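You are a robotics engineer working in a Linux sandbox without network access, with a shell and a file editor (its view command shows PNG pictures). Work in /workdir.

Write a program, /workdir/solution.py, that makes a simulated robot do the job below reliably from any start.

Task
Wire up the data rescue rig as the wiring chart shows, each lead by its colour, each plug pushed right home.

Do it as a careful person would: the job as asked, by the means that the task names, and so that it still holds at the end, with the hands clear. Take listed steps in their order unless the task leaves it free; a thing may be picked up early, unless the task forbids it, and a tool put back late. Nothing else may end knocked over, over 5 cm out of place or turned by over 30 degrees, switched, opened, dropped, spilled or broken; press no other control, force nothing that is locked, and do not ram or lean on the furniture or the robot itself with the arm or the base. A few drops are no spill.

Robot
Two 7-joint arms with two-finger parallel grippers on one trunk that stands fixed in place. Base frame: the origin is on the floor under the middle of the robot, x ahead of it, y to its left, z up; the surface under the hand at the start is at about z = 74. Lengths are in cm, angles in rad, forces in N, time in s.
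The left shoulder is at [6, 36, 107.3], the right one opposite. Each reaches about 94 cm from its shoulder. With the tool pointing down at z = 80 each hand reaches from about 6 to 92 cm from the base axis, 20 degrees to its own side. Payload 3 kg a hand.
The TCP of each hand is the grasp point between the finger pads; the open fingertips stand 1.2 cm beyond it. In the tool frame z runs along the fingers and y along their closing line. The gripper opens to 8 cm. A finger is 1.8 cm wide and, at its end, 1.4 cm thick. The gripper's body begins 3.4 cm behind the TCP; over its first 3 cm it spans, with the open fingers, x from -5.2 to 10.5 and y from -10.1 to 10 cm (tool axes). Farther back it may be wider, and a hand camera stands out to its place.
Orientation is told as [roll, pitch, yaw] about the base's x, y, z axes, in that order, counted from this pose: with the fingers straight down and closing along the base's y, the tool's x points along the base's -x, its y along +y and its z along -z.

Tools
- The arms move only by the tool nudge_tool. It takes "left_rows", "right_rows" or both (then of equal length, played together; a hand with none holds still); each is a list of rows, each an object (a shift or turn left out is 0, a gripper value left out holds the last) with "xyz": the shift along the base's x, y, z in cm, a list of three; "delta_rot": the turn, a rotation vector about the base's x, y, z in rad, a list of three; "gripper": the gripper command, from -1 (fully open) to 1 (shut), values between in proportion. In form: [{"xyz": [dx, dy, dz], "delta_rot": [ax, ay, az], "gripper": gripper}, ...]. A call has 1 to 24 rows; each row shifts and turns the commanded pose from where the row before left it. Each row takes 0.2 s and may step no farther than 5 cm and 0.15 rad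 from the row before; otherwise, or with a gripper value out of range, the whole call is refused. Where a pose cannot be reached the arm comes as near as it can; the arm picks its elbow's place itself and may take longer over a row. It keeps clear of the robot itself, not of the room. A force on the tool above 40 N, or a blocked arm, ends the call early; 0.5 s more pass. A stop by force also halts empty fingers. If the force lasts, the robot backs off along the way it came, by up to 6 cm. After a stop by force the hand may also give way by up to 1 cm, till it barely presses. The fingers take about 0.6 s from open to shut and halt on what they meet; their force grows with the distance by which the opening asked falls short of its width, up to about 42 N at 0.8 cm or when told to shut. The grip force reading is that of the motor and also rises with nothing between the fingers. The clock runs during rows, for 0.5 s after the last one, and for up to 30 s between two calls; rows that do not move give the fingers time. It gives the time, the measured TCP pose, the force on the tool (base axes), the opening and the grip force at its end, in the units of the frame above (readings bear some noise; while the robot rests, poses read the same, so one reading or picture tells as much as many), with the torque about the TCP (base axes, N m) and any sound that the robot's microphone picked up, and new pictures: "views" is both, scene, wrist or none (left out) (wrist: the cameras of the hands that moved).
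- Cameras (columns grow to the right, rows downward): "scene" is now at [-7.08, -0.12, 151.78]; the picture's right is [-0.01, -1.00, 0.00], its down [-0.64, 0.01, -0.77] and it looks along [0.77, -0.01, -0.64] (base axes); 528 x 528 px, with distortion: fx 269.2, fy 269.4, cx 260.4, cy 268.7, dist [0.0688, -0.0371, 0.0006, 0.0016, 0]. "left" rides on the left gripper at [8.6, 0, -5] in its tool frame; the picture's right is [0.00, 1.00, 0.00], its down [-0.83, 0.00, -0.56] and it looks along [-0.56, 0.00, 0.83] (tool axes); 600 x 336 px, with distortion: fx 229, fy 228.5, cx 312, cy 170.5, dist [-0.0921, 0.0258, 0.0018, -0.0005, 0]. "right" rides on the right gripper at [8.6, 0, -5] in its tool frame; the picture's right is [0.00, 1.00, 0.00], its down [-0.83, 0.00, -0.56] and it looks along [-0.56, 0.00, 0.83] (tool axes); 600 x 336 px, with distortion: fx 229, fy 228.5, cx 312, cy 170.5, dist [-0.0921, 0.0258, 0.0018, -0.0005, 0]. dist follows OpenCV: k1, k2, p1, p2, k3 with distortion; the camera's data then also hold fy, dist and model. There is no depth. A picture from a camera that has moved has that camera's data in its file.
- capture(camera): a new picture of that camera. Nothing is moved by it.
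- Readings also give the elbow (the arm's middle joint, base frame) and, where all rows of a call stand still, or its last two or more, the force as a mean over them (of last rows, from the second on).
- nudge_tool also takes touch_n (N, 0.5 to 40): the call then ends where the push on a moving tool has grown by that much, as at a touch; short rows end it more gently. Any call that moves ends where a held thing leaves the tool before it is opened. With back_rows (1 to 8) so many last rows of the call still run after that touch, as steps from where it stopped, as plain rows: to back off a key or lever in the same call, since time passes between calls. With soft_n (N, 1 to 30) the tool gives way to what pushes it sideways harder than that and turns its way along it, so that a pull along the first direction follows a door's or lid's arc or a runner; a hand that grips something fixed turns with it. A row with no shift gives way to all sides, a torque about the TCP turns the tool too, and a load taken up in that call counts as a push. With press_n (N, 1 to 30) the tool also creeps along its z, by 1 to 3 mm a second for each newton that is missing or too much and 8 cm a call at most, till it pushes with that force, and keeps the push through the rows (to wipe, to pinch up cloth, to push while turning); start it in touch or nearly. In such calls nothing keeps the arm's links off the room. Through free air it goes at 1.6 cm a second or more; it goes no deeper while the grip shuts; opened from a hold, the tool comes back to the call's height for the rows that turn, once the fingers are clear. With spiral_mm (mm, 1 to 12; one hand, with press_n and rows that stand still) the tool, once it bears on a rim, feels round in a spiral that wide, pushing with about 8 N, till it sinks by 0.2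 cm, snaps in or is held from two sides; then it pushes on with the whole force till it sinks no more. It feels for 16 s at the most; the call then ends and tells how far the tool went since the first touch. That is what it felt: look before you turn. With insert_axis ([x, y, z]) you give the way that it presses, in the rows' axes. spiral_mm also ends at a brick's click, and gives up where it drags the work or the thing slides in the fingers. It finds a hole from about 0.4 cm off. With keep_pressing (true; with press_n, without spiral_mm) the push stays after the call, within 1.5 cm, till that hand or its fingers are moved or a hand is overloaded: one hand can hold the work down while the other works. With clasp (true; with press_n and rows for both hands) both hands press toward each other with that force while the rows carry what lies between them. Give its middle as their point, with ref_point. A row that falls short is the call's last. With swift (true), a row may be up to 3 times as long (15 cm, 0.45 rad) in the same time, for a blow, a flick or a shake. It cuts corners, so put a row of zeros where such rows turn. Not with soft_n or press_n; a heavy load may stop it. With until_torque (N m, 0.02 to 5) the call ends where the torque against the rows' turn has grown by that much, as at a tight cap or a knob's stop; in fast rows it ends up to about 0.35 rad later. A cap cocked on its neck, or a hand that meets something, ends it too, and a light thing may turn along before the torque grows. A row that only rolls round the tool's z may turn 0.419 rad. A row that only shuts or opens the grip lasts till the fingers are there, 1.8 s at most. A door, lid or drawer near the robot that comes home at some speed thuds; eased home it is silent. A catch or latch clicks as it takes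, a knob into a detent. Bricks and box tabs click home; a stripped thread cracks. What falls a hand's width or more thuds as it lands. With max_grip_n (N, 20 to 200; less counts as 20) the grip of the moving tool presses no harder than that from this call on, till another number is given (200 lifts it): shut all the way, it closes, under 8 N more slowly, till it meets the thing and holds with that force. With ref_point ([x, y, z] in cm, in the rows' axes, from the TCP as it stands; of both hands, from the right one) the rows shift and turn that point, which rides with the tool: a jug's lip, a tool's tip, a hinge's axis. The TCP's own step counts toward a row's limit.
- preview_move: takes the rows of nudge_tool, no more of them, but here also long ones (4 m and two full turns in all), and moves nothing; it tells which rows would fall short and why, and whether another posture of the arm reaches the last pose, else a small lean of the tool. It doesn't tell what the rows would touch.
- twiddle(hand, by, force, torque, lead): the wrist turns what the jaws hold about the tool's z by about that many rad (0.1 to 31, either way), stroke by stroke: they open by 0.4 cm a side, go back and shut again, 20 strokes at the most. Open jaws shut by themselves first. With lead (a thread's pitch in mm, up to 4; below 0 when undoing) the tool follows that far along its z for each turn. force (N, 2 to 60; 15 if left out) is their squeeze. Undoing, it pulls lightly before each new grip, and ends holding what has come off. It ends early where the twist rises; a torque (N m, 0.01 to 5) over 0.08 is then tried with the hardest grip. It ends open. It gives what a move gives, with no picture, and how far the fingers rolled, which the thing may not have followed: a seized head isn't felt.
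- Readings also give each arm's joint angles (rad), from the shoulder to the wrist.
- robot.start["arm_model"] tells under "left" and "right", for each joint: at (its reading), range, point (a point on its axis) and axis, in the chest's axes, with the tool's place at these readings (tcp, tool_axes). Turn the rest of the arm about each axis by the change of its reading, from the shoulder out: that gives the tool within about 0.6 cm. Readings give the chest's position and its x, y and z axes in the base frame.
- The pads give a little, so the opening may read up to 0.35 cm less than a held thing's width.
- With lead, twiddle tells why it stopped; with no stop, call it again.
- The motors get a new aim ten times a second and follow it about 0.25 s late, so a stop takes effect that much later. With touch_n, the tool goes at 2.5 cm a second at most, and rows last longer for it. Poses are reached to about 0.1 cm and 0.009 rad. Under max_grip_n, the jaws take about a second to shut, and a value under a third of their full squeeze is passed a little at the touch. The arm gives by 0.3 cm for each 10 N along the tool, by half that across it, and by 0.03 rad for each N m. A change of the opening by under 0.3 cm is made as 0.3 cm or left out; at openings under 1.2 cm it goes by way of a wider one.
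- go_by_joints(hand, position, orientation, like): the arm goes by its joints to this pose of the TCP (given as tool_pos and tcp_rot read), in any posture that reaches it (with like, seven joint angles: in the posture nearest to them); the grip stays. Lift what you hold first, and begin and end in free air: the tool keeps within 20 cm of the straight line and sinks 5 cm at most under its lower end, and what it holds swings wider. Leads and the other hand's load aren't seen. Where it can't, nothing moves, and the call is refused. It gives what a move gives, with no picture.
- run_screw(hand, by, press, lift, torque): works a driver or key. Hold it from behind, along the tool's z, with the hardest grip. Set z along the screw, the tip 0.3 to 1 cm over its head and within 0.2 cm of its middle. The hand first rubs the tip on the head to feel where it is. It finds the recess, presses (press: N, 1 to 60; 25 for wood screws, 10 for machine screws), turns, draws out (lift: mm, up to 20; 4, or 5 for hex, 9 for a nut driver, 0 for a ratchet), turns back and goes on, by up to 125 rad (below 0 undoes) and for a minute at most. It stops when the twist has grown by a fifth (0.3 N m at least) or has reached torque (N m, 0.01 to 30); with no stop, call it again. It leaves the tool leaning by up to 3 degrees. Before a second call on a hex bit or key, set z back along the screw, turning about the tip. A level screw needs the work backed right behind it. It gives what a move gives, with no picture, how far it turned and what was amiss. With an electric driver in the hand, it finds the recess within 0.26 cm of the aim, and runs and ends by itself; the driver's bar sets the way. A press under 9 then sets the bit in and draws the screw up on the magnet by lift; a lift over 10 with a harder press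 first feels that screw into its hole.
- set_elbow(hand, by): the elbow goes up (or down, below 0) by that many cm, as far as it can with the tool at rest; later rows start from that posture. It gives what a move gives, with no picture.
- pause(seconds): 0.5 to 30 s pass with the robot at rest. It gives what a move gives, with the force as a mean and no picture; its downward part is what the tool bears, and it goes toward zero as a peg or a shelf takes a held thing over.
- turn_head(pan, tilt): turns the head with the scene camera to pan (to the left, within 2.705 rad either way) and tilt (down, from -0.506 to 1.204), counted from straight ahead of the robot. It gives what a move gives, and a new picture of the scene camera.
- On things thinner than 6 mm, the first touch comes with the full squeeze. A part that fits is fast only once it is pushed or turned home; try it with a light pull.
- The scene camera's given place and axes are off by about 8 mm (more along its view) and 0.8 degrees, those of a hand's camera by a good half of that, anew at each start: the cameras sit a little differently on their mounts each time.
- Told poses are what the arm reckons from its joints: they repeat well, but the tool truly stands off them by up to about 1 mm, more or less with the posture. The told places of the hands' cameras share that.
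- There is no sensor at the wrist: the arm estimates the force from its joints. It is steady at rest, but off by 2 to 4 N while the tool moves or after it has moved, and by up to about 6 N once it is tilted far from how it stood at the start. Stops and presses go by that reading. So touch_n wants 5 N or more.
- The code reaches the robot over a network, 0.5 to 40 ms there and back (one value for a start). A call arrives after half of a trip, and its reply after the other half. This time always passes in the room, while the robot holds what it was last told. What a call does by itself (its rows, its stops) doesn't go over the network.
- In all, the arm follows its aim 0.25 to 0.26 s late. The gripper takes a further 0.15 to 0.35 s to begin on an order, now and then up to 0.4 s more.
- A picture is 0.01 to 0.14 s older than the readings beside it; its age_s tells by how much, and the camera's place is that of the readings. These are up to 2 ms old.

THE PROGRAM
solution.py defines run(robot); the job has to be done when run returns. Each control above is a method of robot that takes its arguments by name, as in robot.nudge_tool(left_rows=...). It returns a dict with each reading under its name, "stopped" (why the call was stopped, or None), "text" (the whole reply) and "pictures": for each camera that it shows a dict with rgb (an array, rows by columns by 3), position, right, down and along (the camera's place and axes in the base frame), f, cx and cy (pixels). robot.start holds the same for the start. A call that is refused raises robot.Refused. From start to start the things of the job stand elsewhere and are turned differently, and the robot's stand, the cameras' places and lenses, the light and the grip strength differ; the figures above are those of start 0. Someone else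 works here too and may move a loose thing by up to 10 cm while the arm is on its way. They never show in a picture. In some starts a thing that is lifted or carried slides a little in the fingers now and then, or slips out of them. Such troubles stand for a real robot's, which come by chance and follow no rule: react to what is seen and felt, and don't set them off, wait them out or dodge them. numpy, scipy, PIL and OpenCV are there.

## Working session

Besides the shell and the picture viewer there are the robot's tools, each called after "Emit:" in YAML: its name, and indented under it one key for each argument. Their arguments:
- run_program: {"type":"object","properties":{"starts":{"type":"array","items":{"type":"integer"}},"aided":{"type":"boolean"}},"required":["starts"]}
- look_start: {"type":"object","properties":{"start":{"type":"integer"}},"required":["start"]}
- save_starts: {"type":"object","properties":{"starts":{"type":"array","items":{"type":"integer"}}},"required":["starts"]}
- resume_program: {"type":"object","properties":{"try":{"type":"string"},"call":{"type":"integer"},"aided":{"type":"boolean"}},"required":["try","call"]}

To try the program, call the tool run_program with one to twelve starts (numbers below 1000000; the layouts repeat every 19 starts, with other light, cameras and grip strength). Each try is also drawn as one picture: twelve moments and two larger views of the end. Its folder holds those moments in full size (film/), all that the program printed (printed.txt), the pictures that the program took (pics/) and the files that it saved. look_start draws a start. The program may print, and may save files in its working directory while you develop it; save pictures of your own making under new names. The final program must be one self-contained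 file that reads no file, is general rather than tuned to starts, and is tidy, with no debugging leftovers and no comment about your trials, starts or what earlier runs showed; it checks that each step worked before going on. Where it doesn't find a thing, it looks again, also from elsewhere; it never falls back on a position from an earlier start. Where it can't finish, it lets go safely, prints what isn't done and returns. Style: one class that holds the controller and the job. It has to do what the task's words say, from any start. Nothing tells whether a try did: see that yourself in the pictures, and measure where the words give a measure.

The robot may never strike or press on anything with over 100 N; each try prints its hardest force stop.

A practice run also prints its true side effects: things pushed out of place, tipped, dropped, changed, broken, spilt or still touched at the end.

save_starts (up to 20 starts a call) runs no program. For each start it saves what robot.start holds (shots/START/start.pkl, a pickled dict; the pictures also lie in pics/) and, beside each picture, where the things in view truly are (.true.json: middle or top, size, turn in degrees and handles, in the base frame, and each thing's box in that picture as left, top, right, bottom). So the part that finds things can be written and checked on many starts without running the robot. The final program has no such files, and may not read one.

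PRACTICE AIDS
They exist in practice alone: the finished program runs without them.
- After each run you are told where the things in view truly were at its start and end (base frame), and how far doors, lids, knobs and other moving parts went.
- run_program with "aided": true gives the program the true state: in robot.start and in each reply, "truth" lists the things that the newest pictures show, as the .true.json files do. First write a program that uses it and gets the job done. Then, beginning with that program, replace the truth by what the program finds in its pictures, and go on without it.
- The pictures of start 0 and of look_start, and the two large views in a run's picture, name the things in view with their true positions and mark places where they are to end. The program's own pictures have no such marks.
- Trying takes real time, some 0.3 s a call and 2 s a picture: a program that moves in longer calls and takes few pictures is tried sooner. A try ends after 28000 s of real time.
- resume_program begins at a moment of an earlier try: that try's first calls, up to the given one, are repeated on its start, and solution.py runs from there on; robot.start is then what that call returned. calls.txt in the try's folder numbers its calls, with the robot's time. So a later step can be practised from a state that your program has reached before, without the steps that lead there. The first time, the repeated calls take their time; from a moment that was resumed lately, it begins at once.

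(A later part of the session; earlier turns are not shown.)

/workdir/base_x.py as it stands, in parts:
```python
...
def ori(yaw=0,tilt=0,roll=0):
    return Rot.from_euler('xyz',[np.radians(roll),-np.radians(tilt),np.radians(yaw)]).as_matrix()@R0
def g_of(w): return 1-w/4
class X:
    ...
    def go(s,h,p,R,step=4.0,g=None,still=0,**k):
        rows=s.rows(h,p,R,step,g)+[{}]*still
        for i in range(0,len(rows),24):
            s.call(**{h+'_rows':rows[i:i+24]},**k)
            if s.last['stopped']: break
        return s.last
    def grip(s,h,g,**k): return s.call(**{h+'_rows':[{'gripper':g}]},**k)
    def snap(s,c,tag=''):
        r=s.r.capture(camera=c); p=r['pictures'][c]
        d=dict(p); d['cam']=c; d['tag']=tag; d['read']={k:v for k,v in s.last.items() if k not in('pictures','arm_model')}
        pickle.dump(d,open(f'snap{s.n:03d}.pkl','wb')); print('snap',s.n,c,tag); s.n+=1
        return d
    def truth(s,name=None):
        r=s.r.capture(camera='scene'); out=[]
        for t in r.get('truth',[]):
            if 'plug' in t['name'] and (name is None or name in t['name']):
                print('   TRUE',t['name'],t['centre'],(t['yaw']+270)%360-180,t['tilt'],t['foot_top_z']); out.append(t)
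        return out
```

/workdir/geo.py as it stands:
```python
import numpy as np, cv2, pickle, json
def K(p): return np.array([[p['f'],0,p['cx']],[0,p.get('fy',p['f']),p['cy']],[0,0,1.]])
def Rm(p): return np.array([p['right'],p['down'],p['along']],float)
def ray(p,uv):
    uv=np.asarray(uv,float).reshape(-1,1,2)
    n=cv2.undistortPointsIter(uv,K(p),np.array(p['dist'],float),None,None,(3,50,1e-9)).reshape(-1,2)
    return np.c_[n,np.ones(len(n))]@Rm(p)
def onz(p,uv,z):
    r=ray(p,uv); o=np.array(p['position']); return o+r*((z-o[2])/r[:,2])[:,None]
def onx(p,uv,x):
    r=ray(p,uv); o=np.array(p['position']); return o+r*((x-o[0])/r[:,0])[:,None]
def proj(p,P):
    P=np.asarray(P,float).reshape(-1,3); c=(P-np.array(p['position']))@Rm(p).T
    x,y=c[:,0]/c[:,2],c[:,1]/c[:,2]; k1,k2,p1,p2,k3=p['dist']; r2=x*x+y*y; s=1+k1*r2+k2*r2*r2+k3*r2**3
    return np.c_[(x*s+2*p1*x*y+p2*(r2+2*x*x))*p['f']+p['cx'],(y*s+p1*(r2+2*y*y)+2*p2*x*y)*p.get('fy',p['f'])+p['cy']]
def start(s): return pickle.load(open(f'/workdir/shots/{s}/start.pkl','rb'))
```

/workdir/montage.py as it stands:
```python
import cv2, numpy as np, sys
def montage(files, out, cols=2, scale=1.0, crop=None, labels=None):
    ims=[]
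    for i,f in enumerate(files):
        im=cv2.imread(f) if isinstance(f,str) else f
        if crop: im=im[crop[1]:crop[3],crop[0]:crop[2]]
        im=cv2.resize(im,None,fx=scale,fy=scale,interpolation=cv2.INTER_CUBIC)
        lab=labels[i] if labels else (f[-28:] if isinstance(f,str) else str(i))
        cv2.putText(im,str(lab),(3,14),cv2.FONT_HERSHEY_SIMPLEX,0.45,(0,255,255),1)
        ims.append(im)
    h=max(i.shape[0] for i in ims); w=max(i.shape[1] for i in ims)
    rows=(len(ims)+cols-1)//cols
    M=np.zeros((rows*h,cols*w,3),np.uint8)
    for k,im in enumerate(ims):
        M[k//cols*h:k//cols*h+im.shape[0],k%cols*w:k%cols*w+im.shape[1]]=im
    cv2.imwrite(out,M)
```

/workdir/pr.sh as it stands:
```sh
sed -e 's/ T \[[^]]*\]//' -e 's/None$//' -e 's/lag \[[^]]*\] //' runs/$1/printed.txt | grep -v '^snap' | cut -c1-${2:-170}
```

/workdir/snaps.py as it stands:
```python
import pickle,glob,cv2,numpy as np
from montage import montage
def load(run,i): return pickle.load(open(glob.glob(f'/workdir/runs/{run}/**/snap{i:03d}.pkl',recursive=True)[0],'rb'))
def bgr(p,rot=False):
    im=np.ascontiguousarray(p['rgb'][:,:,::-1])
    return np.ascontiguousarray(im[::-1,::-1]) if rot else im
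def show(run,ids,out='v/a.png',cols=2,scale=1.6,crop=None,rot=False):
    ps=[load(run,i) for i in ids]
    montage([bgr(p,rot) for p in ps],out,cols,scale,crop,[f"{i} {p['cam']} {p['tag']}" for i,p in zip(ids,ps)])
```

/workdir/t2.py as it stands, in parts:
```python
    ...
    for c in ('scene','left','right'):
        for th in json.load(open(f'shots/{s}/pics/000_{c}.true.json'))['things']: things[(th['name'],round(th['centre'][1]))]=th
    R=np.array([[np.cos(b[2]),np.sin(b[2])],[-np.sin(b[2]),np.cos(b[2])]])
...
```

View /workdir/v/a.png

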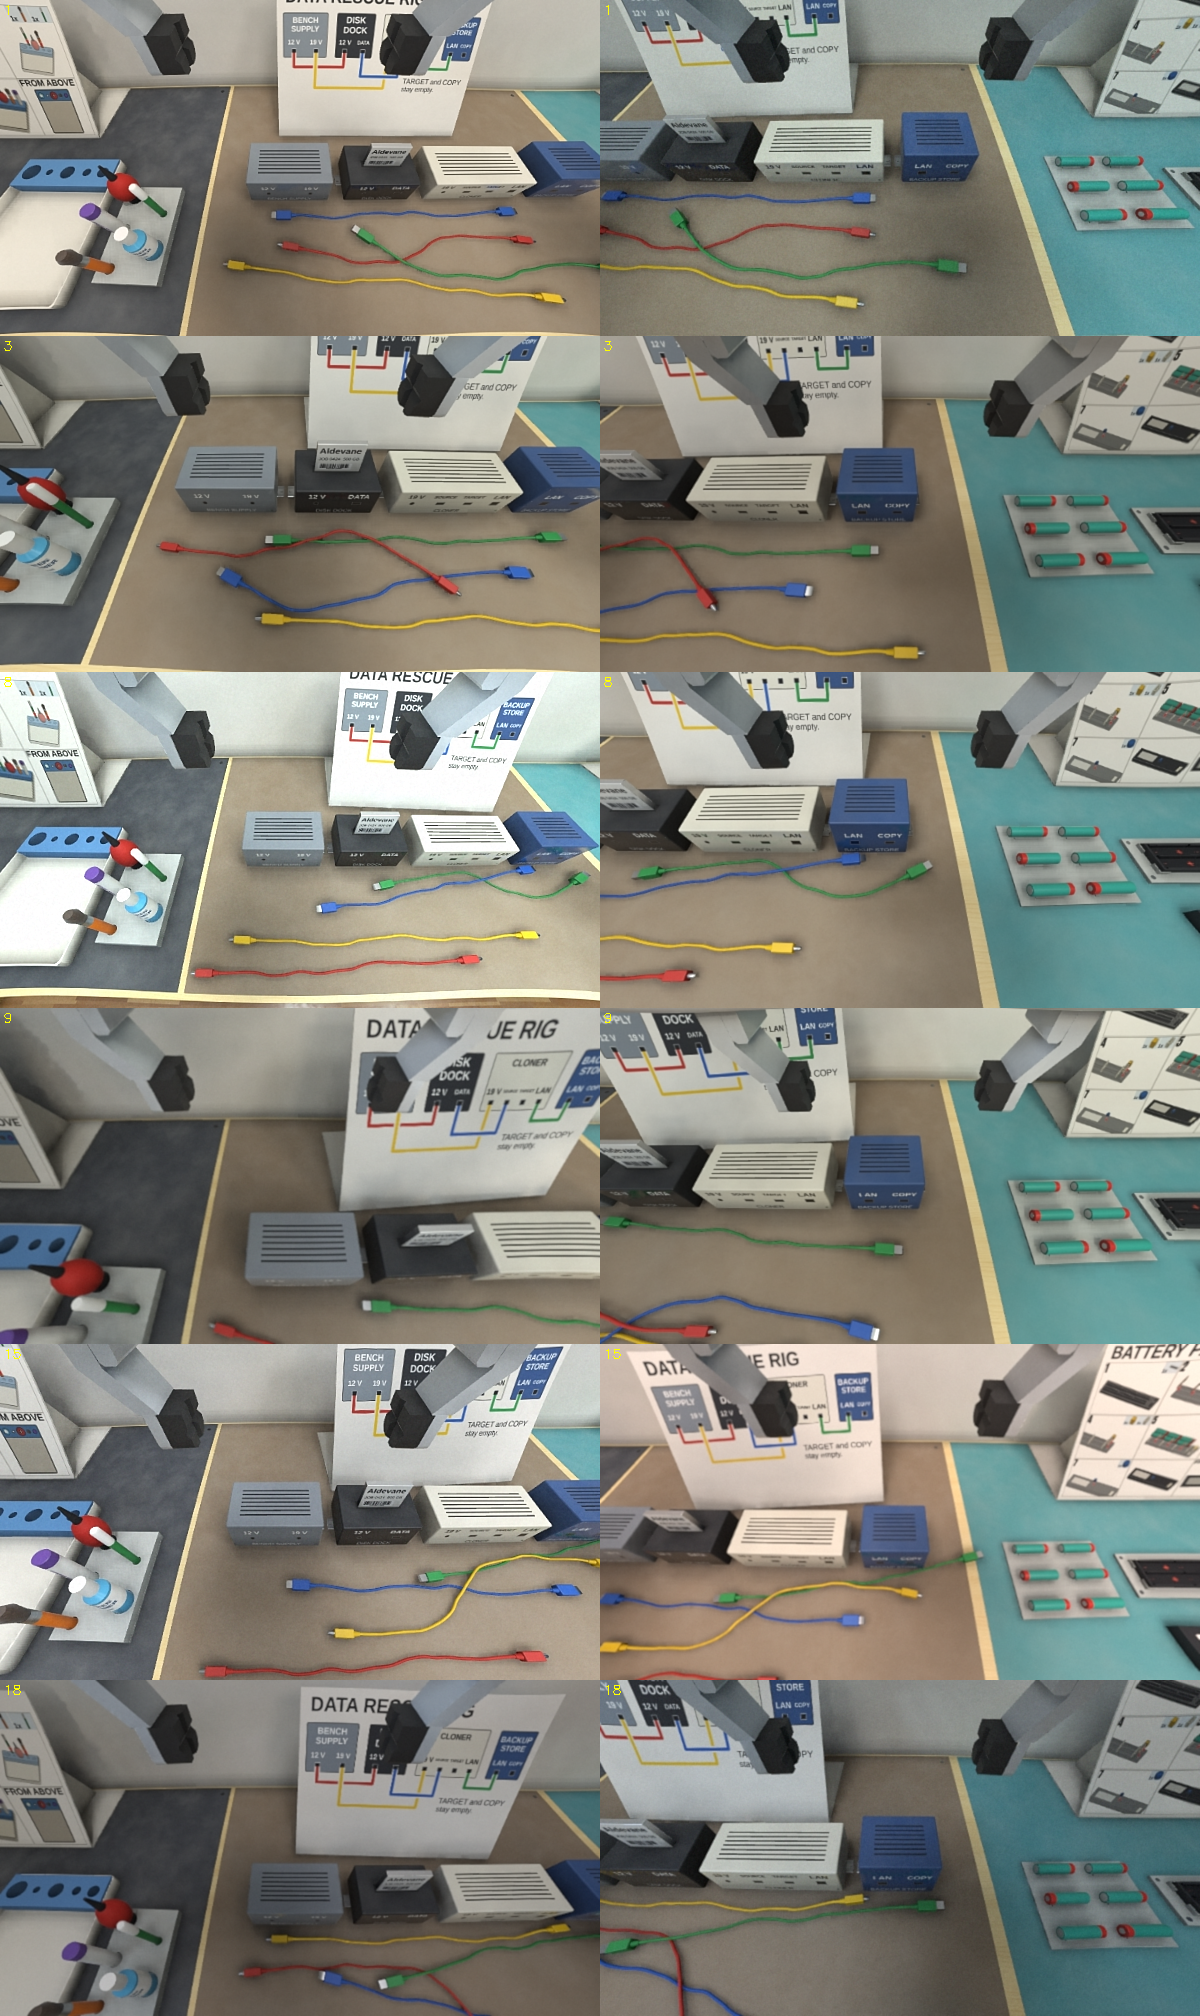

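View /workdir/v/b.png

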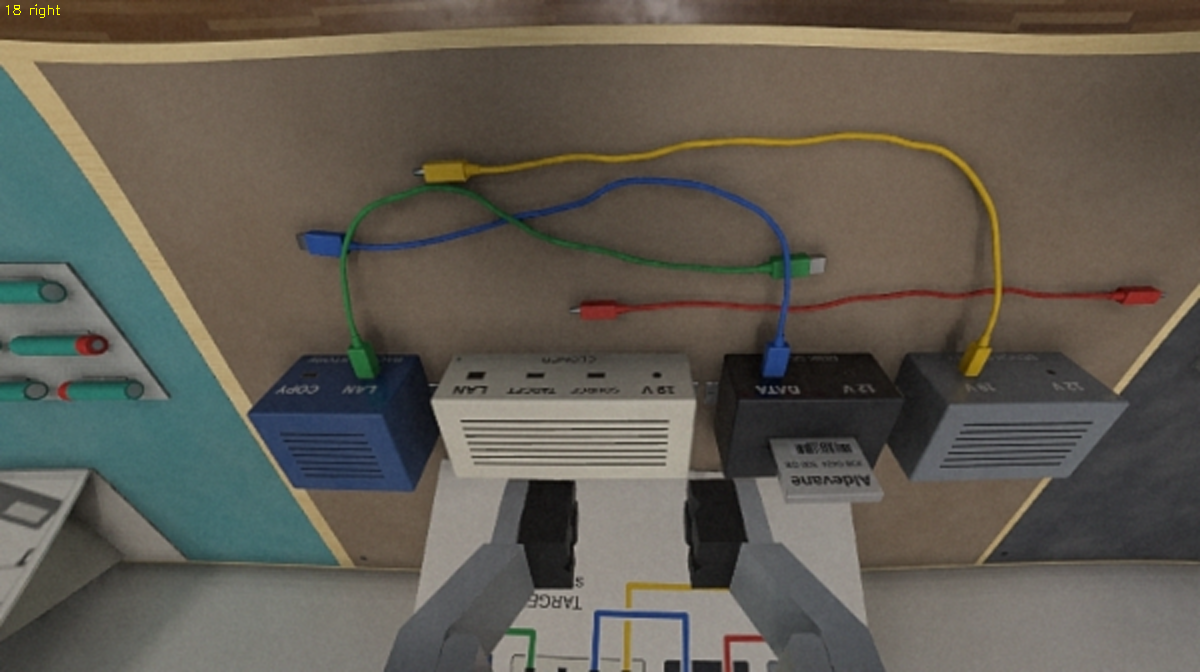

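```bash
cd /workdir; ls runs/005_start0/pics | head -5; cat runs/005_start0/pics/$(ls runs/005_start0/pics | grep json | grep -v true | head -2 | tail -1); echo; python - <<'E'
import json,glob
for s in range(19):
    z=set()
    for th in json.load(open(f'shots/{s}/pics/000_scene.true.json'))['things']:
        if 'plug' in th['name']: z.add((th['name'][0],tuple(th['foot_top_z']),th['tilt']))
    print(s,sorted(z))
E
cat > body.py <<'E'
def over(x,h,y,tag):
    x.go(h,[60,y,97],ori(0,-15),g=-1,still=1); x.snap(h,tag); x.truth()
def run(robot):
    x=X(robot); x.quiet=False
    r=robot.preview_move(left_rows=[{'xyz':[0,0,-20],'delta_rot':[0,0,2.3]}]); print({k:v for k,v in r.items() if k!='pictures'})
    x.go('left',[40,45,100],ori())
    F=63.6
    h='right'; over(x,h,-10,'before')
    # rake red cord 3 cm behind right plug
    t=22; O=ori(0,t); low=1.2*np.cos(np.radians(t))+0.9*np.sin(np.radians(t))
    y=-2.5
    x.go(h,[F-3.2,y,84],O,g=1); x.go(h,[F-2.7,y,77],O,step=2); x.go(h,[F-2.7,y,74+low+0.05],O,step=0.8,still=2); x.snap(h,'rake down')
    x.go(h,[F-7,y,74+low+0.05],O,step=1); x.snap(h,'rake 4')
    x.go(h,[F-13,y,74+low+0.05],O,step=1); x.snap(h,'rake 10')
    x.go(h,[F-12,y,76.5],O,step=1);x.go(h,[F-12,y,84],O,step=3)
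    over(x,h,-10,'raked')
    x.go(h,[40,-45,100],ori())
    h='left'; over(x,h,22,'before')
    T=[t for t in x.truth('red') if t['centre'][1]>20][0]; c=np.array(T['centre']); a=np.radians(T['yaw']+90); u=np.array([np.cos(a),np.sin(a),0])
    q=c-u*4.5; t=8; O=ori(25,t); low=1.2*np.cos(np.radians(t))+0.9*np.sin(np.radians(t))
    x.go(h,[q[0]-0.2,q[1],84],O,g=-1); x.go(h,[q[0]-0.2,q[1],74+low+0.07],O,step=1.5,still=2); x.snap(h,'skew down')
    x.grip(h,g_of(3)); x.snap(h,'skew 3')
    x.grip(h,1,max_grip_n=20); x.snap(h,'skew shut')
    x.go(h,[q[0]-0.2,q[1],78],O,step=1.5); x.snap(h,'skew lift')
    x.go(h,[F-13.5,q[1],78],ori(40,t),step=1.5); x.go(h,[F-13.5,q[1],78],ori(85,t),step=1.5); x.go(h,[F-13.5,q[1],75.6],ori(85,t),step=1.5);x.snap(h,'skew put')
    x.grip(h,g_of(2.5)); x.go(h,[F-13.5,q[1],86],ori(85,t))
    over(x,h,22,'after')
E
cat base_x.py body.py > solution.py
```

```text
000_left.json
000_left.png
000_right.json
000_right.png
000_scene.json
{"position": [40.87, -20.08, 108.75], "right": [-0.0016, 1.0, 0.0005], "down": [0.8282, 0.001, 0.5605], "along": [0.5605, 0.0013, -0.8282], "f": 229.0, "cx": 312.0, "cy": 170.5, "fy": 228.5, "dist": [-0.0921, 0.0258, 0.0018, -0.0005, 0], "model": "radial", "age_s": 0.091}
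0 [('b', (74.0, 75.0), 90), ('g', (74.0, 75.3), 90), ('r', (74.0, 75.2), 90), ('y', (74.0, 75.2), 90)]
1 [('b', (74.0, 75.0), 90), ('g', (74.0, 75.3), 90), ('g', (74.0, 75.4), 88), ('r', (74.0, 75.2), 90), ('y', (74.0, 75.2), 90)]
2 [('b', (74.0, 75.0), 90), ('g', (74.0, 75.3), 90), ('r', (74.0, 75.2), 90), ('y', (74.0, 75.2), 90)]
3 [('b', (74.0, 75.0), 90), ('g', (74.0, 75.3), 90), ('r', (73.9, 75.7), 85), ('r', (74.0, 75.2), 90), ('y', (74.0, 75.2), 90)]
4 [('b', (74.0, 75.0), 90), ('g', (74.0, 75.3), 90), ('r', (74.0, 75.2), 90), ('y', (74.0, 75.2), 90)]
5 [('b', (74.0, 75.0), 90), ('g', (74.0, 75.3), 90), ('g', (74.0, 75.4), 88), ('r', (74.0, 75.2), 90), ('y', (74.0, 75.2), 90)]
6 [('b', (74.0, 75.0), 90), ('g', (74.0, 75.3), 90), ('r', (74.0, 75.2), 90), ('y', (74.0, 75.2), 90), ('y', (74.0, 75.3), 88)]
7 [('b', (74.0, 75.0), 90), ('g', (74.0, 75.3), 90), ('r', (74.0, 75.2), 90), ('y', (74.0, 75.2), 90)]
8 [('b', (74.0, 75.0), 90), ('g', (74.0, 75.3), 90), ('r', (74.0, 75.2), 90), ('y', (74.0, 75.2), 90)]
9 [('b', (70.3, 74.2), 54), ('b', (74.0, 75.0), 90), ('g', (74.0, 75.3), 90), ('r', (74.0, 75.2), 90), ('r', (74.0, 75.3), 88), ('y', (74.0, 75.2), 90)]
10 [('b', (73.9, 75.3), 85), ('b', (74.0, 75.0), 90), ('g', (74.0, 75.3), 90), ('r', (74.0, 75.2), 90), ('y', (74.0, 75.2), 90)]
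11 [('b', (74.0, 75.0), 90), ('g', (74.0, 75.3), 90), ('r', (74.0, 75.2), 90), ('y', (74.0, 75.2), 90)]
12 [('b', (74.0, 75.0), 90), ('g', (74.0, 75.3), 90), ('r', (74.0, 75.2), 90), ('y', (74.0, 75.2), 90)]
13 [('b', (74.0, 75.0), 90), ('g', (74.0, 75.3), 90), ('r', (74.0, 75.2), 90), ('y', (74.0, 75.2), 90)]
14 [('b', (74.0, 75.0), 90), ('g', (74.0, 75.3), 90), ('r', (74.0, 75.2), 90), ('y', (74.0, 75.2), 90)]
15 [('b', (74.0, 75.0), 90), ('g', (74.0, 75.3), 90), ('r', (74.0, 75.2), 90), ('y', (74.0, 75.2), 90)]
16 [('b', (74.0, 75.0), 90), ('g', (74.0, 75.3), 90), ('g', (74.0, 75.4), 88), ('r', (74.0, 75.2), 90), ('r', (74.0, 75.3), 89), ('y', (74.0, 75.2), 90)]
17 [('b', (74.0, 75.0), 90), ('g', (74.0, 75.3), 90), ('r', (74.0, 75.2), 90), ('y', (74.0, 75.2), 90)]
18 [('b', (74.0, 75.0), 90), ('g', (74.0, 75.3), 90), ('g', (74.0, 75.4), 88), ('r', (74.0, 75.2), 90), ('r', (74.0, 75.3), 88), ('y', (74.0, 75.2), 90)]
```

Emit:
run_program:
  starts: [0]
  aided: true

```text
start 0: the program ran to its end; ended at 39 s after 41 calls; force stops 0; side effects: none; picture: runs/007_start0/film.png
truly, at the start (base frame, cm): red lead middle [58.3, 14.7, 74.3]; red plug middle [57.6, 36.7, 74.6], turned 2.0 degrees; red plug middle [59.1, -7.3, 74.6], turned -178.0 degrees; yellow lead middle [47.4, 7.7, 74.3]; yellow plug middle [46.6, 33.2, 74.6], turned 2.0 degrees; yellow plug middle [48.3, -17.8, 74.6], turned -178.0 degrees; blue lead middle [53.2, -3.2, 74.2]; blue plug middle [53.5, 18.8, 74.5], turned -1.0 degrees; blue plug middle [53.0, -25.2, 74.5], turned 179.0 degrees; green lead middle [55.4, -16.5, 74.3]; green plug middle [55.1, 5.7, 74.6], turned 1.0 degrees; green plug middle [55.8, -38.7, 74.6], turned -179.0 degrees; cleaning pen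 middle [59.9, 49.7, 80.3], turned -90.0 degrees; screen cleaner middle [53.3, 49.7, 79.6], turned -90.0 degrees; swab tube middle [56.6, 56.3, 79.7], turned -90.0 degrees; soft brush middle [50.0, 56.3, 79.9], turned -90.0 degrees
truly, at the end (base frame, cm): red lead middle [52.0, 14.1, 74.5]; red plug middle [50.5, 35.7, 74.6], turned -9.0 degrees; red plug middle [51.2, -7.5, 74.6], turned 175.0 degrees; yellow lead middle [47.4, 7.7, 74.3]; yellow plug middle [46.6, 33.2, 74.6], turned 2.0 degrees; yellow plug middle [48.3, -17.8, 74.6], turned -178.0 degrees; blue lead middle [50.6, -3.4, 74.2]; blue plug middle [53.4, 18.2, 74.5], turned -12.0 degrees; blue plug middle [52.9, -25.0, 74.5], turned -174.0 degrees; green lead middle [52.5, -16.4, 74.3]; green plug middle [51.6, 5.3, 74.6], turned -16.0 degrees; green plug middle [55.8, -38.3, 74.6], turned -177.0 degrees; lithium cell middle [56.5, -54.7, 75.3], turned -90.0 degrees; cleaning pen middle [59.9, 49.7, 80.3], turned -90.0 degrees; screen cleaner middle [53.3, 49.7, 79.6], turned -90.0 degrees; lithium cell middle [61.7, -54.7, 75.3], turned 90.0 degrees
E yellow plug [48.3, -17.8, 74.6] -88.0 90 [74.0, 75.2]
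   TRUE blue plug [53.4, 18.2, 74.5] 79.0 90 [74.0, 75.0]
   TRUE blue plug [52.9, -25.0, 74.5] -84.0 90 [74.0, 75.0]
   TRUE green plug [51.6, 5.2, 74.6] 72.0 90 [74.0, 75.3]
   TRUE green plug [55.8, -38.3, 74.6] -87.0 90 [74.0, 75.3]
   TRUE red plug [57.6, 35.5, 74.6] 91.0 90 [74.0, 75.2]
   TRUE red plug [50.9, -7.5, 74.6] -84.0 90 [74.0, 75.2]
22.2 left [57.43, 31.0, 84.01] lag [ 0.05  0.   -0.01] [-0.003, -0.141, 0.436] F [-0.7, -0.2, -0.8] T [0.08, 0.13, -0.07] 8.0 0.0 None
24.3 left [57.52, 31.01, 75.33] lag [-0.04 -0.01  0.05] [0.0, -0.14, 0.435] F [-2.3, 2.4, -0.3] T [-0.42, -0.09, -0.18] 8.0 0.0 None
snap 6 left skew down
25.6 left [57.51, 31.01, 75.34] lag [-0.03 -0.01  0.04] [-0.002, -0.14, 0.435] F [-2.1, 2.3, -0.3] T [-0.4, -0.07, -0.19] 3.0 0.1 None
snap 7 left skew 3
28.6 left [57.51, 31.0, 75.34] lag [-0.03  0.    0.04] [-0.002, -0.139, 0.436] F [-2.2, 2.1, -0.3] T [-0.38, -0.07, -0.16] 0.32 22.0 None
snap 8 left skew shut
29.5 left [57.45, 30.99, 77.92] lag [0.03 0.01 0.08] [0.0, -0.14, 0.435] F [-2.6, 1.2, -2.1] T [-0.26, 0.05, -0.28] 0.32 22.2 None
snap 9 left skew lift
31.0 left [50.11, 30.92, 77.94] lag [-0.01  0.08  0.06] [-0.003, -0.141, 0.696] F [-2.4, -1.5, -0.5] T [0.2, 0.1, -0.3] 0.32 22.6 None
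32.7 left [50.11, 31.01, 77.96] lag [-0.01 -0.01  0.04] [-0.004, -0.138, 1.478] F [-3.0, -0.5, 0.5] T [0.01, 0.03, -0.27] 0.32 22.7 None
33.7 left [50.06, 31.02, 75.53] lag [ 0.04 -0.02  0.07] [-0.004, -0.138, 1.487] F [-2.0, 0.2, -0.4] T [-0.09, 0.03, -0.03] 0.32 22.8 None
snap 10 left skew put
34.6 left [50.07, 31.02, 75.54] lag [ 0.03 -0.02  0.06] [-0.004, -0.138, 1.487] F [-2.0, 0.3, -0.4] T [-0.1, 0.02, -0.03] 2.52 0.1 None
35.7 left [50.11, 30.95, 85.92] lag [-0.01  0.05  0.08] [-0.002, -0.138, 1.485] F [-0.9, -0.9, -1.7] T [-0.03, 0.09, -0.11] 2.52 0.1 None
38.6 left [59.96, 21.93, 97.02] lag [ 0.04  0.07 -0.02] [-0.002, 0.263, -0.002] F [-3.0, -0.9, -1.9] T [-0.04, 0.01, -0.1] 8.0 0.0 None
snap 11 left after
   TRUE red plug [50.5, 35.7, 74.6] 81.0 90 [74.0, 75.2]
   TRUE red plug [51.2, -7.5, 74.6] -95.0 90 [74.0, 75.2]
   TRUE yellow plug [46.6, 33.2, 74.6] 92.0 90 [74.0, 75.2]
   TRUE yellow plug [48.3, -17.8, 74.6] -88.0 90 [74.0, 75.2]
   TRUE blue plug [53.4, 18.2, 74.5] 78.0 90 [74.0, 75.0]
   TRUE blue plug [52.9, -25.0, 74.5] -84.0 90 [74.0, 75.0]
   TRUE green plug [51.6, 5.3, 74.6] 74.0 90 [74.0, 75.3]
   TRUE green plug [55.8, -38.3, 74.6] -87.0 90 [74.0, 75.3]
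```

```bash
cd /workdir; bash pr.sh 007_start0 200 | grep -v TRUE | head -24; python -c "
from snaps import *
show('007_start0',range(12),'v/a.png',3,1.0,rot=True)"
```

```text
{'stopped': None, 'text': 'every row is in reach', 'every row is in reach': '', 'truth': [{'name': 'red lead', 'centre': [58.3, 14.7, 74.3], 'corners': [[57.6, 34.5, 74.6], [59.0, -5.2, 74.6], [59.0, 
1.9 left [39.98, 44.98, 100.03] [-0.003, 0.0, 0.0] F [-1.3, -1.2, -1.7] 8.0 0.0 
3.7 right [59.99, -9.95, 96.96] [0.002, 0.26, 0.002] F [1.5, -0.5, 0.9] 8.0 0.0 
5.8 right [60.35, -2.53, 83.99] [0.002, -0.384, 0.002] F [0.5, -2.1, 0.6] 0.0 32.8 
7.1 right [60.92, -2.46, 76.97] [0.002, -0.384, 0.002] F [-0.8, -0.3, -1.6] 0.0 32.3 
8.4 right [60.9, -2.46, 75.48] [0.002, -0.384, 0.002] F [1.4, -0.3, -0.6] 0.0 32.1 
9.9 right [56.65, -2.49, 75.54] [0.004, -0.385, 0.0] F [1.6, -0.6, 2.0] 0.0 32.1 
11.7 right [50.67, -2.48, 75.5] [0.004, -0.385, 0.0] F [0.2, 0.9, 0.9] 0.0 32.5 
12.6 right [51.57, -2.48, 76.47] [0.002, -0.384, 0.002] F [2.7, 0.1, 0.3] 0.0 32.6 
13.7 right [51.54, -2.5, 84.02] [0.002, -0.384, 0.002] F [-1.1, 0.8, 0.2] 0.0 32.2 
15.4 right [60.0, -9.99, 97.0] [-0.002, 0.26, 0.002] F [-0.5, -1.2, -0.3] 8.0 0.1 
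18.2 right [39.94, -44.91, 99.92] [0.0, -0.002, 0.005] F [1.0, 0.2, -1.1] 8.0 0.1 
20.6 left [60.01, 21.91, 96.94] [-0.002, 0.264, 0.0] F [-2.7, 1.5, -2.9] 8.0 0.1 
22.2 left [57.43, 31.0, 84.01] [-0.003, -0.141, 0.436] F [-0.7, -0.2, -0.8] 8.0 0.0 
24.3 left [57.52, 31.01, 75.33] [0.0, -0.14, 0.435] F [-2.3, 2.4, -0.3] 8.0 0.0 
25.6 left [57.51, 31.01, 75.34] [-0.002, -0.14, 0.435] F [-2.1, 2.3, -0.3] 3.0 0.1 
28.6 left [57.51, 31.0, 75.34] [-0.002, -0.139, 0.436] F [-2.2, 2.1, -0.3] 0.32 22.0 
29.5 left [57.45, 30.99, 77.92] [0.0, -0.14, 0.435] F [-2.6, 1.2, -2.1] 0.32 22.2 
31.0 left [50.11, 30.92, 77.94] [-0.003, -0.141, 0.696] F [-2.4, -1.5, -0.5] 0.32 22.6 
32.7 left [50.11, 31.01, 77.96] [-0.004, -0.138, 1.478] F [-3.0, -0.5, 0.5] 0.32 22.7 
33.7 left [50.06, 31.02, 75.53] [-0.004, -0.138, 1.487] F [-2.0, 0.2, -0.4] 0.32 22.8 
34.6 left [50.07, 31.02, 75.54] [-0.004, -0.138, 1.487] F [-2.0, 0.3, -0.4] 2.52 0.1 
35.7 left [50.11, 30.95, 85.92] [-0.002, -0.138, 1.485] F [-0.9, -0.9, -1.7] 2.52 0.1 
38.6 left [59.96, 21.93, 97.02] [-0.002, 0.263, -0.002] F [-3.0, -0.9, -1.9] 8.0 0.0 
```

View /workdir/v/a.png

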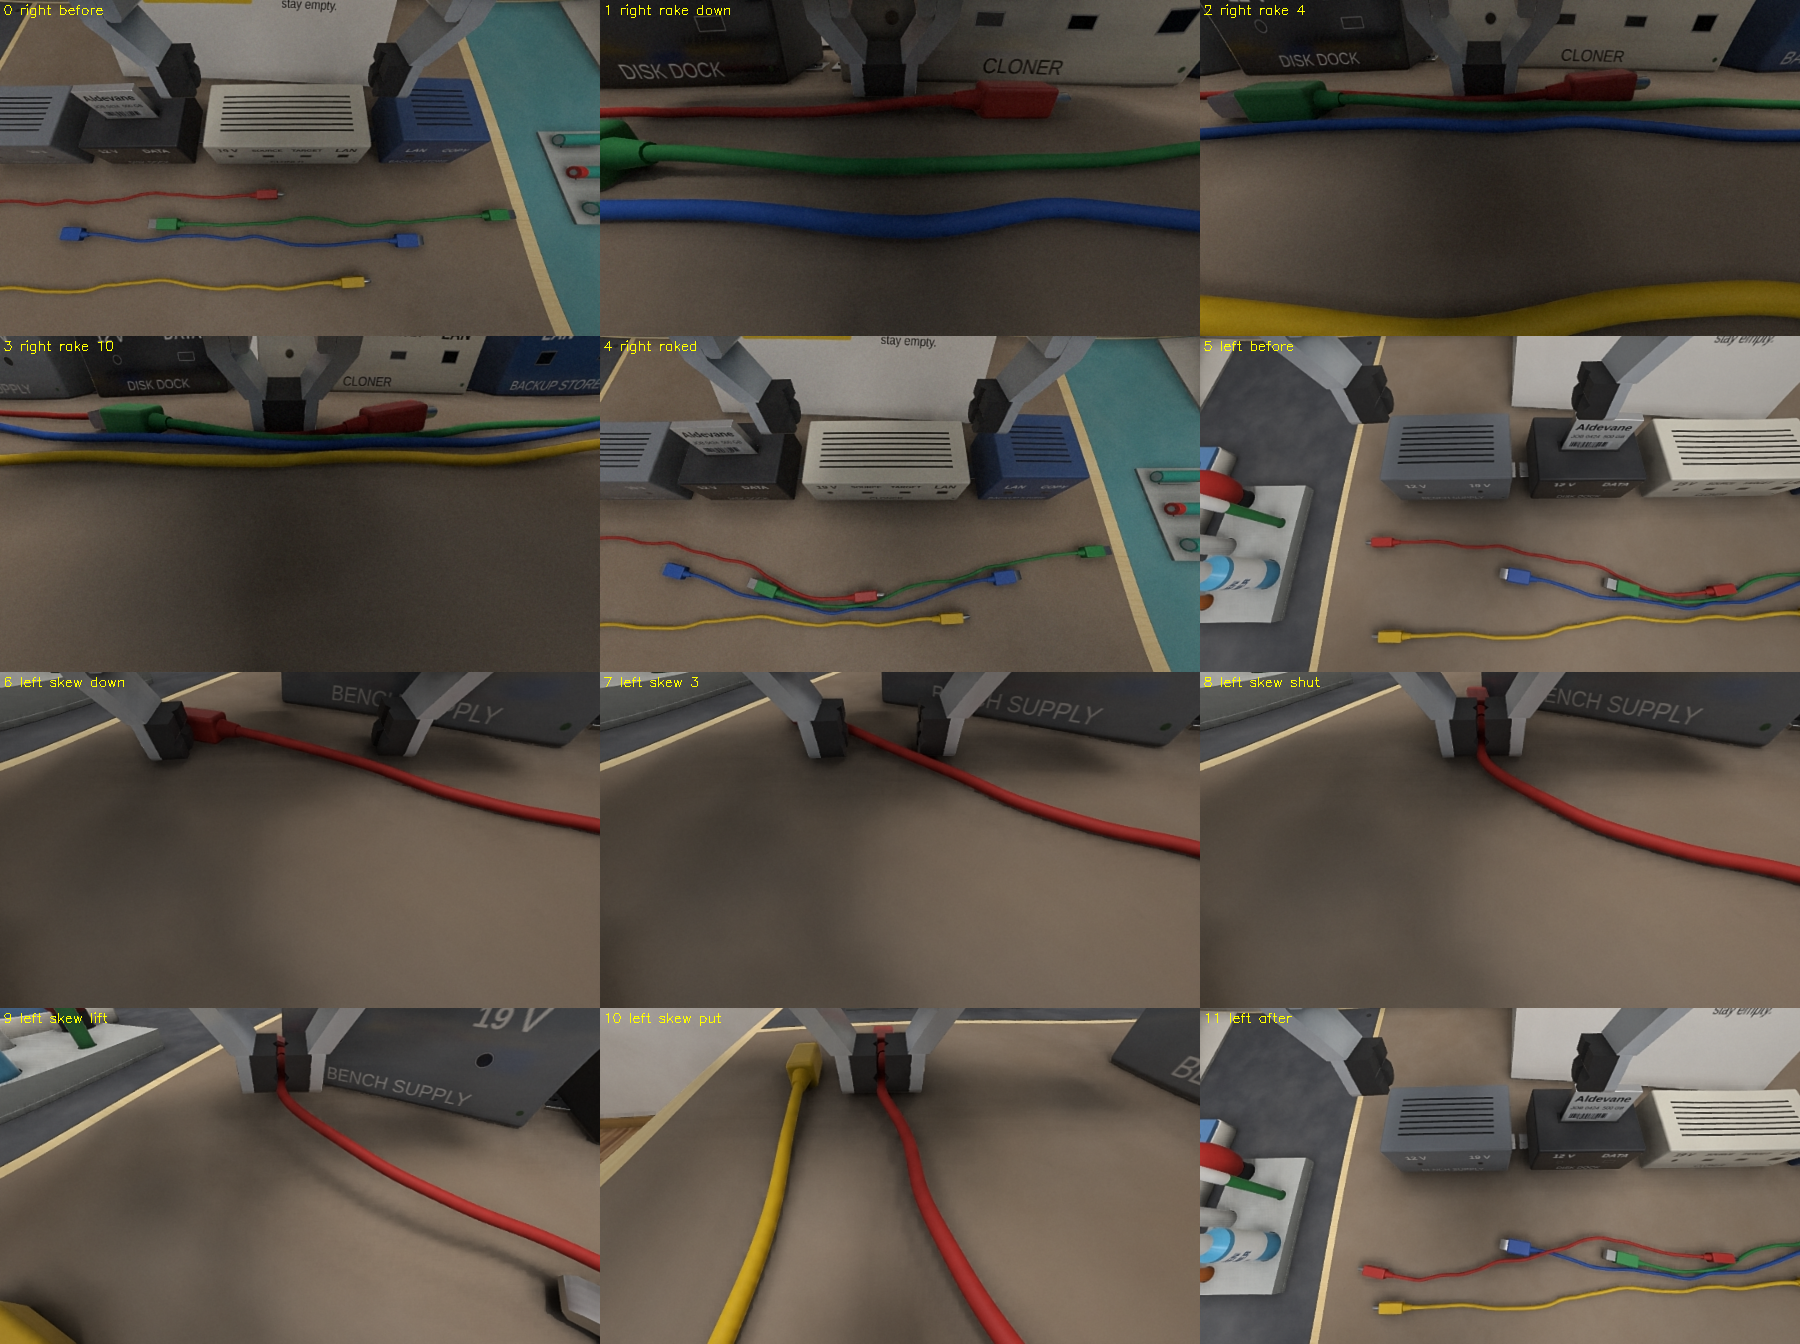

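```bash
cd /workdir; cat > t3.py <<'E'
from geo import *
from montage import montage
import pickle
RIG={0:(63.6,0),1:(68.6,0),2:(63.6,10),3:(63.6,0),4:(63.6,5),5:(63.6,-5),6:(63.6,0),7:(63.6,-5),8:(63.6,0),9:(63.6,-10),10:(63.6,0),11:(68.6,0),12:(63.6,10),13:(68.6,-10),14:(63.6,0),15:(63.6,0),16:(63.6,10),17:(63.6,0),18:(63.6,5)}
if __name__=='__main__':
    ims=[]
    for s in range(19):
        p=start(s)['pictures']['scene']; F,Y=RIG[s]
        gx,gy=np.meshgrid(np.arange(280)*0.2,np.arange(190)*0.2)
        P=np.stack([F+22+0*gx,Y+28-gx,112-gy],-1)
        uv=proj(p,P.reshape(-1,3)).reshape(190,280,2).astype(np.float32)
        ims.append(cv2.remap(np.ascontiguousarray(p['rgb'][:,:,::-1]),uv[...,0],uv[...,1],cv2.INTER_CUBIC))
    montage(ims,'v/a.png',5,1.2,None,list(range(19)))
    import matplotlib
E
python t3.py 2>&1 | tail -1
cat > t4.py <<'E'
from t3 import *
W=np.full((900,900,3),255,np.uint8)
col={'r':(0,0,255),'y':(0,200,230),'b':(255,0,0),'g':(0,160,0),'strip':(60,120,160),'teal':(200,200,0),'mat':(90,90,90),'store':(120,0,120),'dark':(0,0,0),'white':(190,190,190)}
def chroma(v):
    l=np.log(v.astype(float)+12); return np.stack([(l[...,0]-l[...,2])/np.sqrt(2),(2*l[...,1]-l[...,0]-l[...,2])/np.sqrt(6)],-1)
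acc={}
for s in range(19):
    d=start(s); F,Y=RIG[s]
    for c in('left','right'):
        p=d['pictures'][c]; im=cv2.GaussianBlur(p['rgb'],(0,0),0.7)
        def samp(P):
            uv=proj(p,P); ok=(uv[:,0]>2)&(uv[:,0]<597)&(uv[:,1]>2)&(uv[:,1]<333); uv=(uv[ok]+.5).astype(int); return im[uv[:,1],uv[:,0]]
        g=np.stack(np.meshgrid(F-np.arange(2,20),Y+np.arange(-36,36),[74]),-1).reshape(-1,3)
        m=samp(g); ref=np.median(chroma(m),0); print(s,c,np.median(m,0),ref.round(2),chroma(m).std(0).round(3),end=' | ')
        def put(n,v):
            q=chroma(v)-ref; acc.setdefault(n,[]).append(q)
            for a,b in q: cv2.circle(W,(int(450+a*300),int(450-b*300)),1,col[n],-1)
        for th in json.load(open(f'shots/{s}/pics/000_{c}.true.json'))['things']:
            if 'plug' in th['name']:
                b=th['box']; sub=im[max(b[1]-5,0):b[3]+5,max(b[0]-5,0):b[2]+5].reshape(-1,3); q=chroma(sub)-ref
                ang={'r':-35,'y':40,'b':185,'g':125}[th['name'][0]]; u=np.array([np.cos(np.radians(ang)),np.sin(np.radians(ang))])
                put(th['name'][0],sub[np.argsort(-q@u)[:40:3]])
        put('teal',samp(np.stack(np.meshgrid(F-np.arange(0,20,4),Y+np.array([-44,-45]),[74]),-1).reshape(-1,3)))
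        put('dark',samp(np.stack(np.meshgrid(F-np.arange(0,20,4),Y+np.array([43,44]),[74]),-1).reshape(-1,3)))
        put('store',samp(np.stack(np.meshgrid([F],Y-np.arange(25,32,2),[75.5,80.5]),-1).reshape(-1,3)))
        put('white',samp(np.stack(np.meshgrid([F],Y-np.arange(3,18,4),[79.7]),-1).reshape(-1,3)))
        v=samp(np.stack(np.meshgrid(F-np.arange(0,20,2),Y+np.r_[np.arange(39.5,42,.2),-np.arange(39.5,42,.2)],[74]),-1).reshape(-1,3)); put('strip',v[np.argsort(-v[:,0].astype(int))[:10]])
        print()
for k in range(-1,2): cv2.line(W,(450+300*k,0),(450+300*k,900),(200,200,200)); cv2.line(W,(0,450+300*k),(900,450+300*k),(200,200,200))
cv2.imwrite('v/b.png',W)
for n,v in acc.items():
    v=np.concatenate(v); a=np.degrees(np.arctan2(v[:,1],v[:,0])); a=(a+90)%360-90; print(n,np.percentile(a,[2,50,98]).round(0),np.percentile(np.hypot(*v.T),[2,50,98]).round(2))
E
python t4.py
```

```text
ModuleNotFoundError: No module named 'matplotlib'
0 left [115. 100.  85.] [0.18 0.01] [0.166 0.09 ] | Traceback (most recent call last):
  File "/workdir/t4.py", line 20, in <module>
    b=th['box']; sub=im[max(b[1]-5,0):b[3]+5,max(b[0]-5,0):b[2]+5].reshape(-1,3); q=chroma(sub)-ref
      ~~^^^^^^^
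KeyError: 'box'
```

View /workdir/v/a.png

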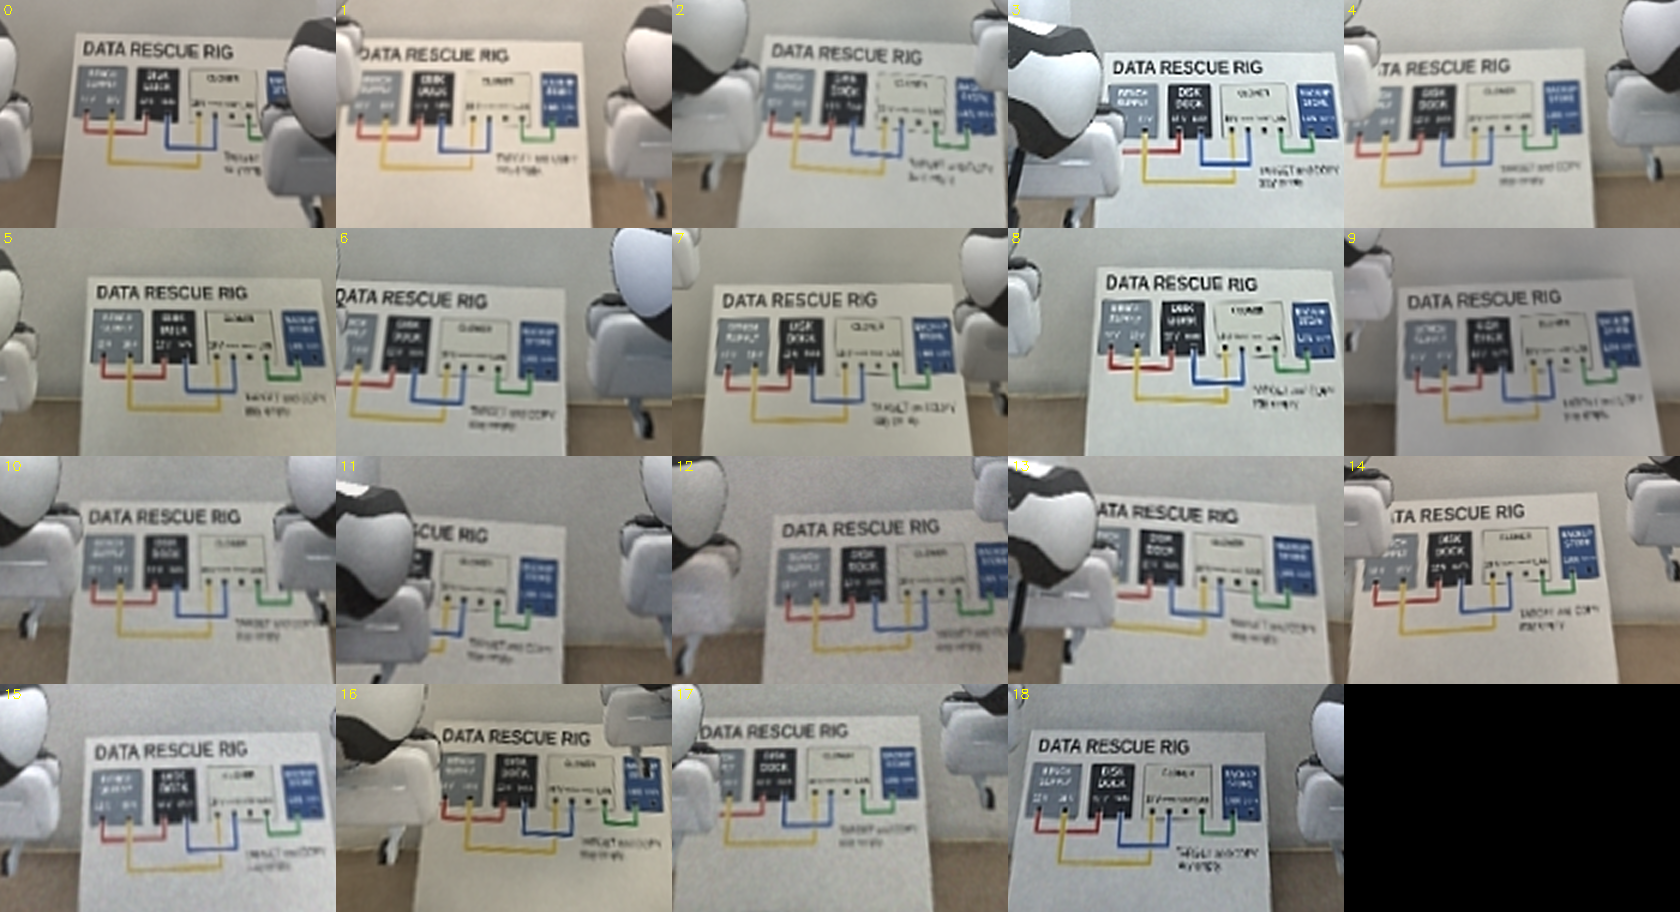

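View /workdir/v/b.png

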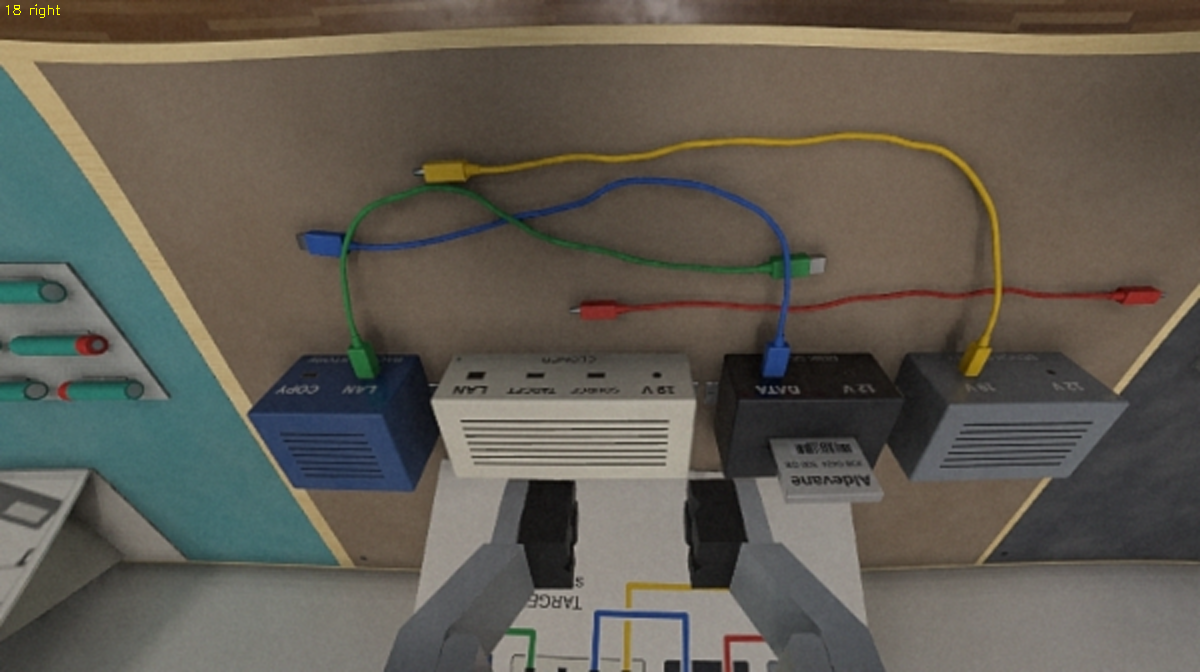

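```bash
cd /workdir; sed -i "s/if 'plug' in th\['name'\]:/if 'plug' in th['name'] and 'box' in th:/" t4.py; python t4.py
```

```text
0 left [115. 100.  85.] [0.18 0.01] [0.166 0.09 ] | 
0 right [88. 77. 65.] [0.19 0.01] [0.146 0.069] | 
1 left [135. 119. 100.] [0.19 0.02] [0.144 0.076] | 
1 right [117. 111.  96.] [0.12 0.04] [0.163 0.085] | 
2 left [138.  123.5 106. ] [0.17 0.01] [0.145 0.073] | 
2 right [120. 113. 100.] [0.14 0.01] [0.131 0.088] | 
3 left [131. 119. 100.] [0.17 0.03] [0.157 0.079] | 
3 right [118. 104.  88.] [0.18 0.02] [0.143 0.078] | 
4 left [108.  95.  80.] [0.18 0.02] [0.129 0.068] | 
4 right [99. 90. 79.] [0.14 0.01] [0.158 0.092] | 
5 left [132. 119.  99.] [0.18 0.03] [0.152 0.074] | 
5 right [112.  100.5  84. ] [0.19 0.03] [0.131 0.072] | 
6 left [108.  99.  84.] [0.16 0.02] [0.138 0.069] | 
6 right [121. 108.  91.] [0.18 0.02] [0.12  0.071] | 
7 left [117. 105.  82.] [0.21 0.03] [0.129 0.066] | 
7 right [100.  91.  74.] [0.19 0.03] [0.141 0.079] | 
8 left [175. 164. 142.] [0.13 0.03] [0.139 0.073] | 
8 right [149. 134. 116.] [0.17 0.02] [0.138 0.087] | 
9 left [123.  114.5  96. ] [0.15 0.02] [0.059 0.078] | 
9 right [131. 118. 100.] [0.17 0.02] [0.129 0.086] | 
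10 left [121. 110.  93.] [0.17 0.03] [0.141 0.072] | 
10 right [109. 103.  87.] [0.15 0.03] [0.161 0.08 ] | 
11 left [92. 84. 72.] [0.16 0.02] [0.146 0.071] | 
11 right [103.  96.  84.] [0.14 0.02] [0.114 0.053] | 
12 left [103.  93.  80.] [0.16 0.01] [0.158 0.076] | 
12 right [80. 73. 64.] [0.14 0.02] [0.217 0.091] | 
13 left [148. 125. 101.] [0.23 0.01] [0.133 0.081] | 
13 right [128.  116.  102.5] [0.14 0.02] [0.13  0.073] | 
14 left [130. 111.  90.] [0.23 0.01] [0.138 0.068] | 
14 right [117. 104.  87.] [0.18 0.02] [0.179 0.093] | 
15 left [144. 132. 116.] [0.14 0.01] [0.146 0.067] | 
15 right [157. 131. 110.] [ 0.23 -0.  ] [0.147 0.067] | 
16 left [134. 121.  98.] [0.21 0.04] [0.151 0.075] | 
16 right [110.  99.  84.] [0.19 0.03] [0.148 0.081] | 
17 left [127. 113.  97.] [0.17 0.01] [0.137 0.071] | 
17 right [100.  95.  86.] [0.09 0.02] [0.129 0.068] | 
18 left [99. 88. 76.] [0.15 0.  ] [0.153 0.083] | 
18 right [113. 105.  94.] [0.1  0.01] [0.125 0.086] | 
r [-39. -34. 202.] [0.02 0.66 0.81]
y [23. 26. 32.] [0.04 0.85 1.12]
b [182. 185. 193.] [0.25 0.85 0.99]
g [119. 124. 127.] [0.32 0.59 0.71]
teal [ 30. 162. 164.] [0.06 0.45 0.51]
dark [ 31. 183. 188.] [0.03 0.19 0.22]
store [174. 188. 195.] [0.07 0.44 0.64]
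white [159. 175. 186.] [0.04 0.1  0.14]
strip [-34.  30.  64.] [0.01 0.08 0.87]
```

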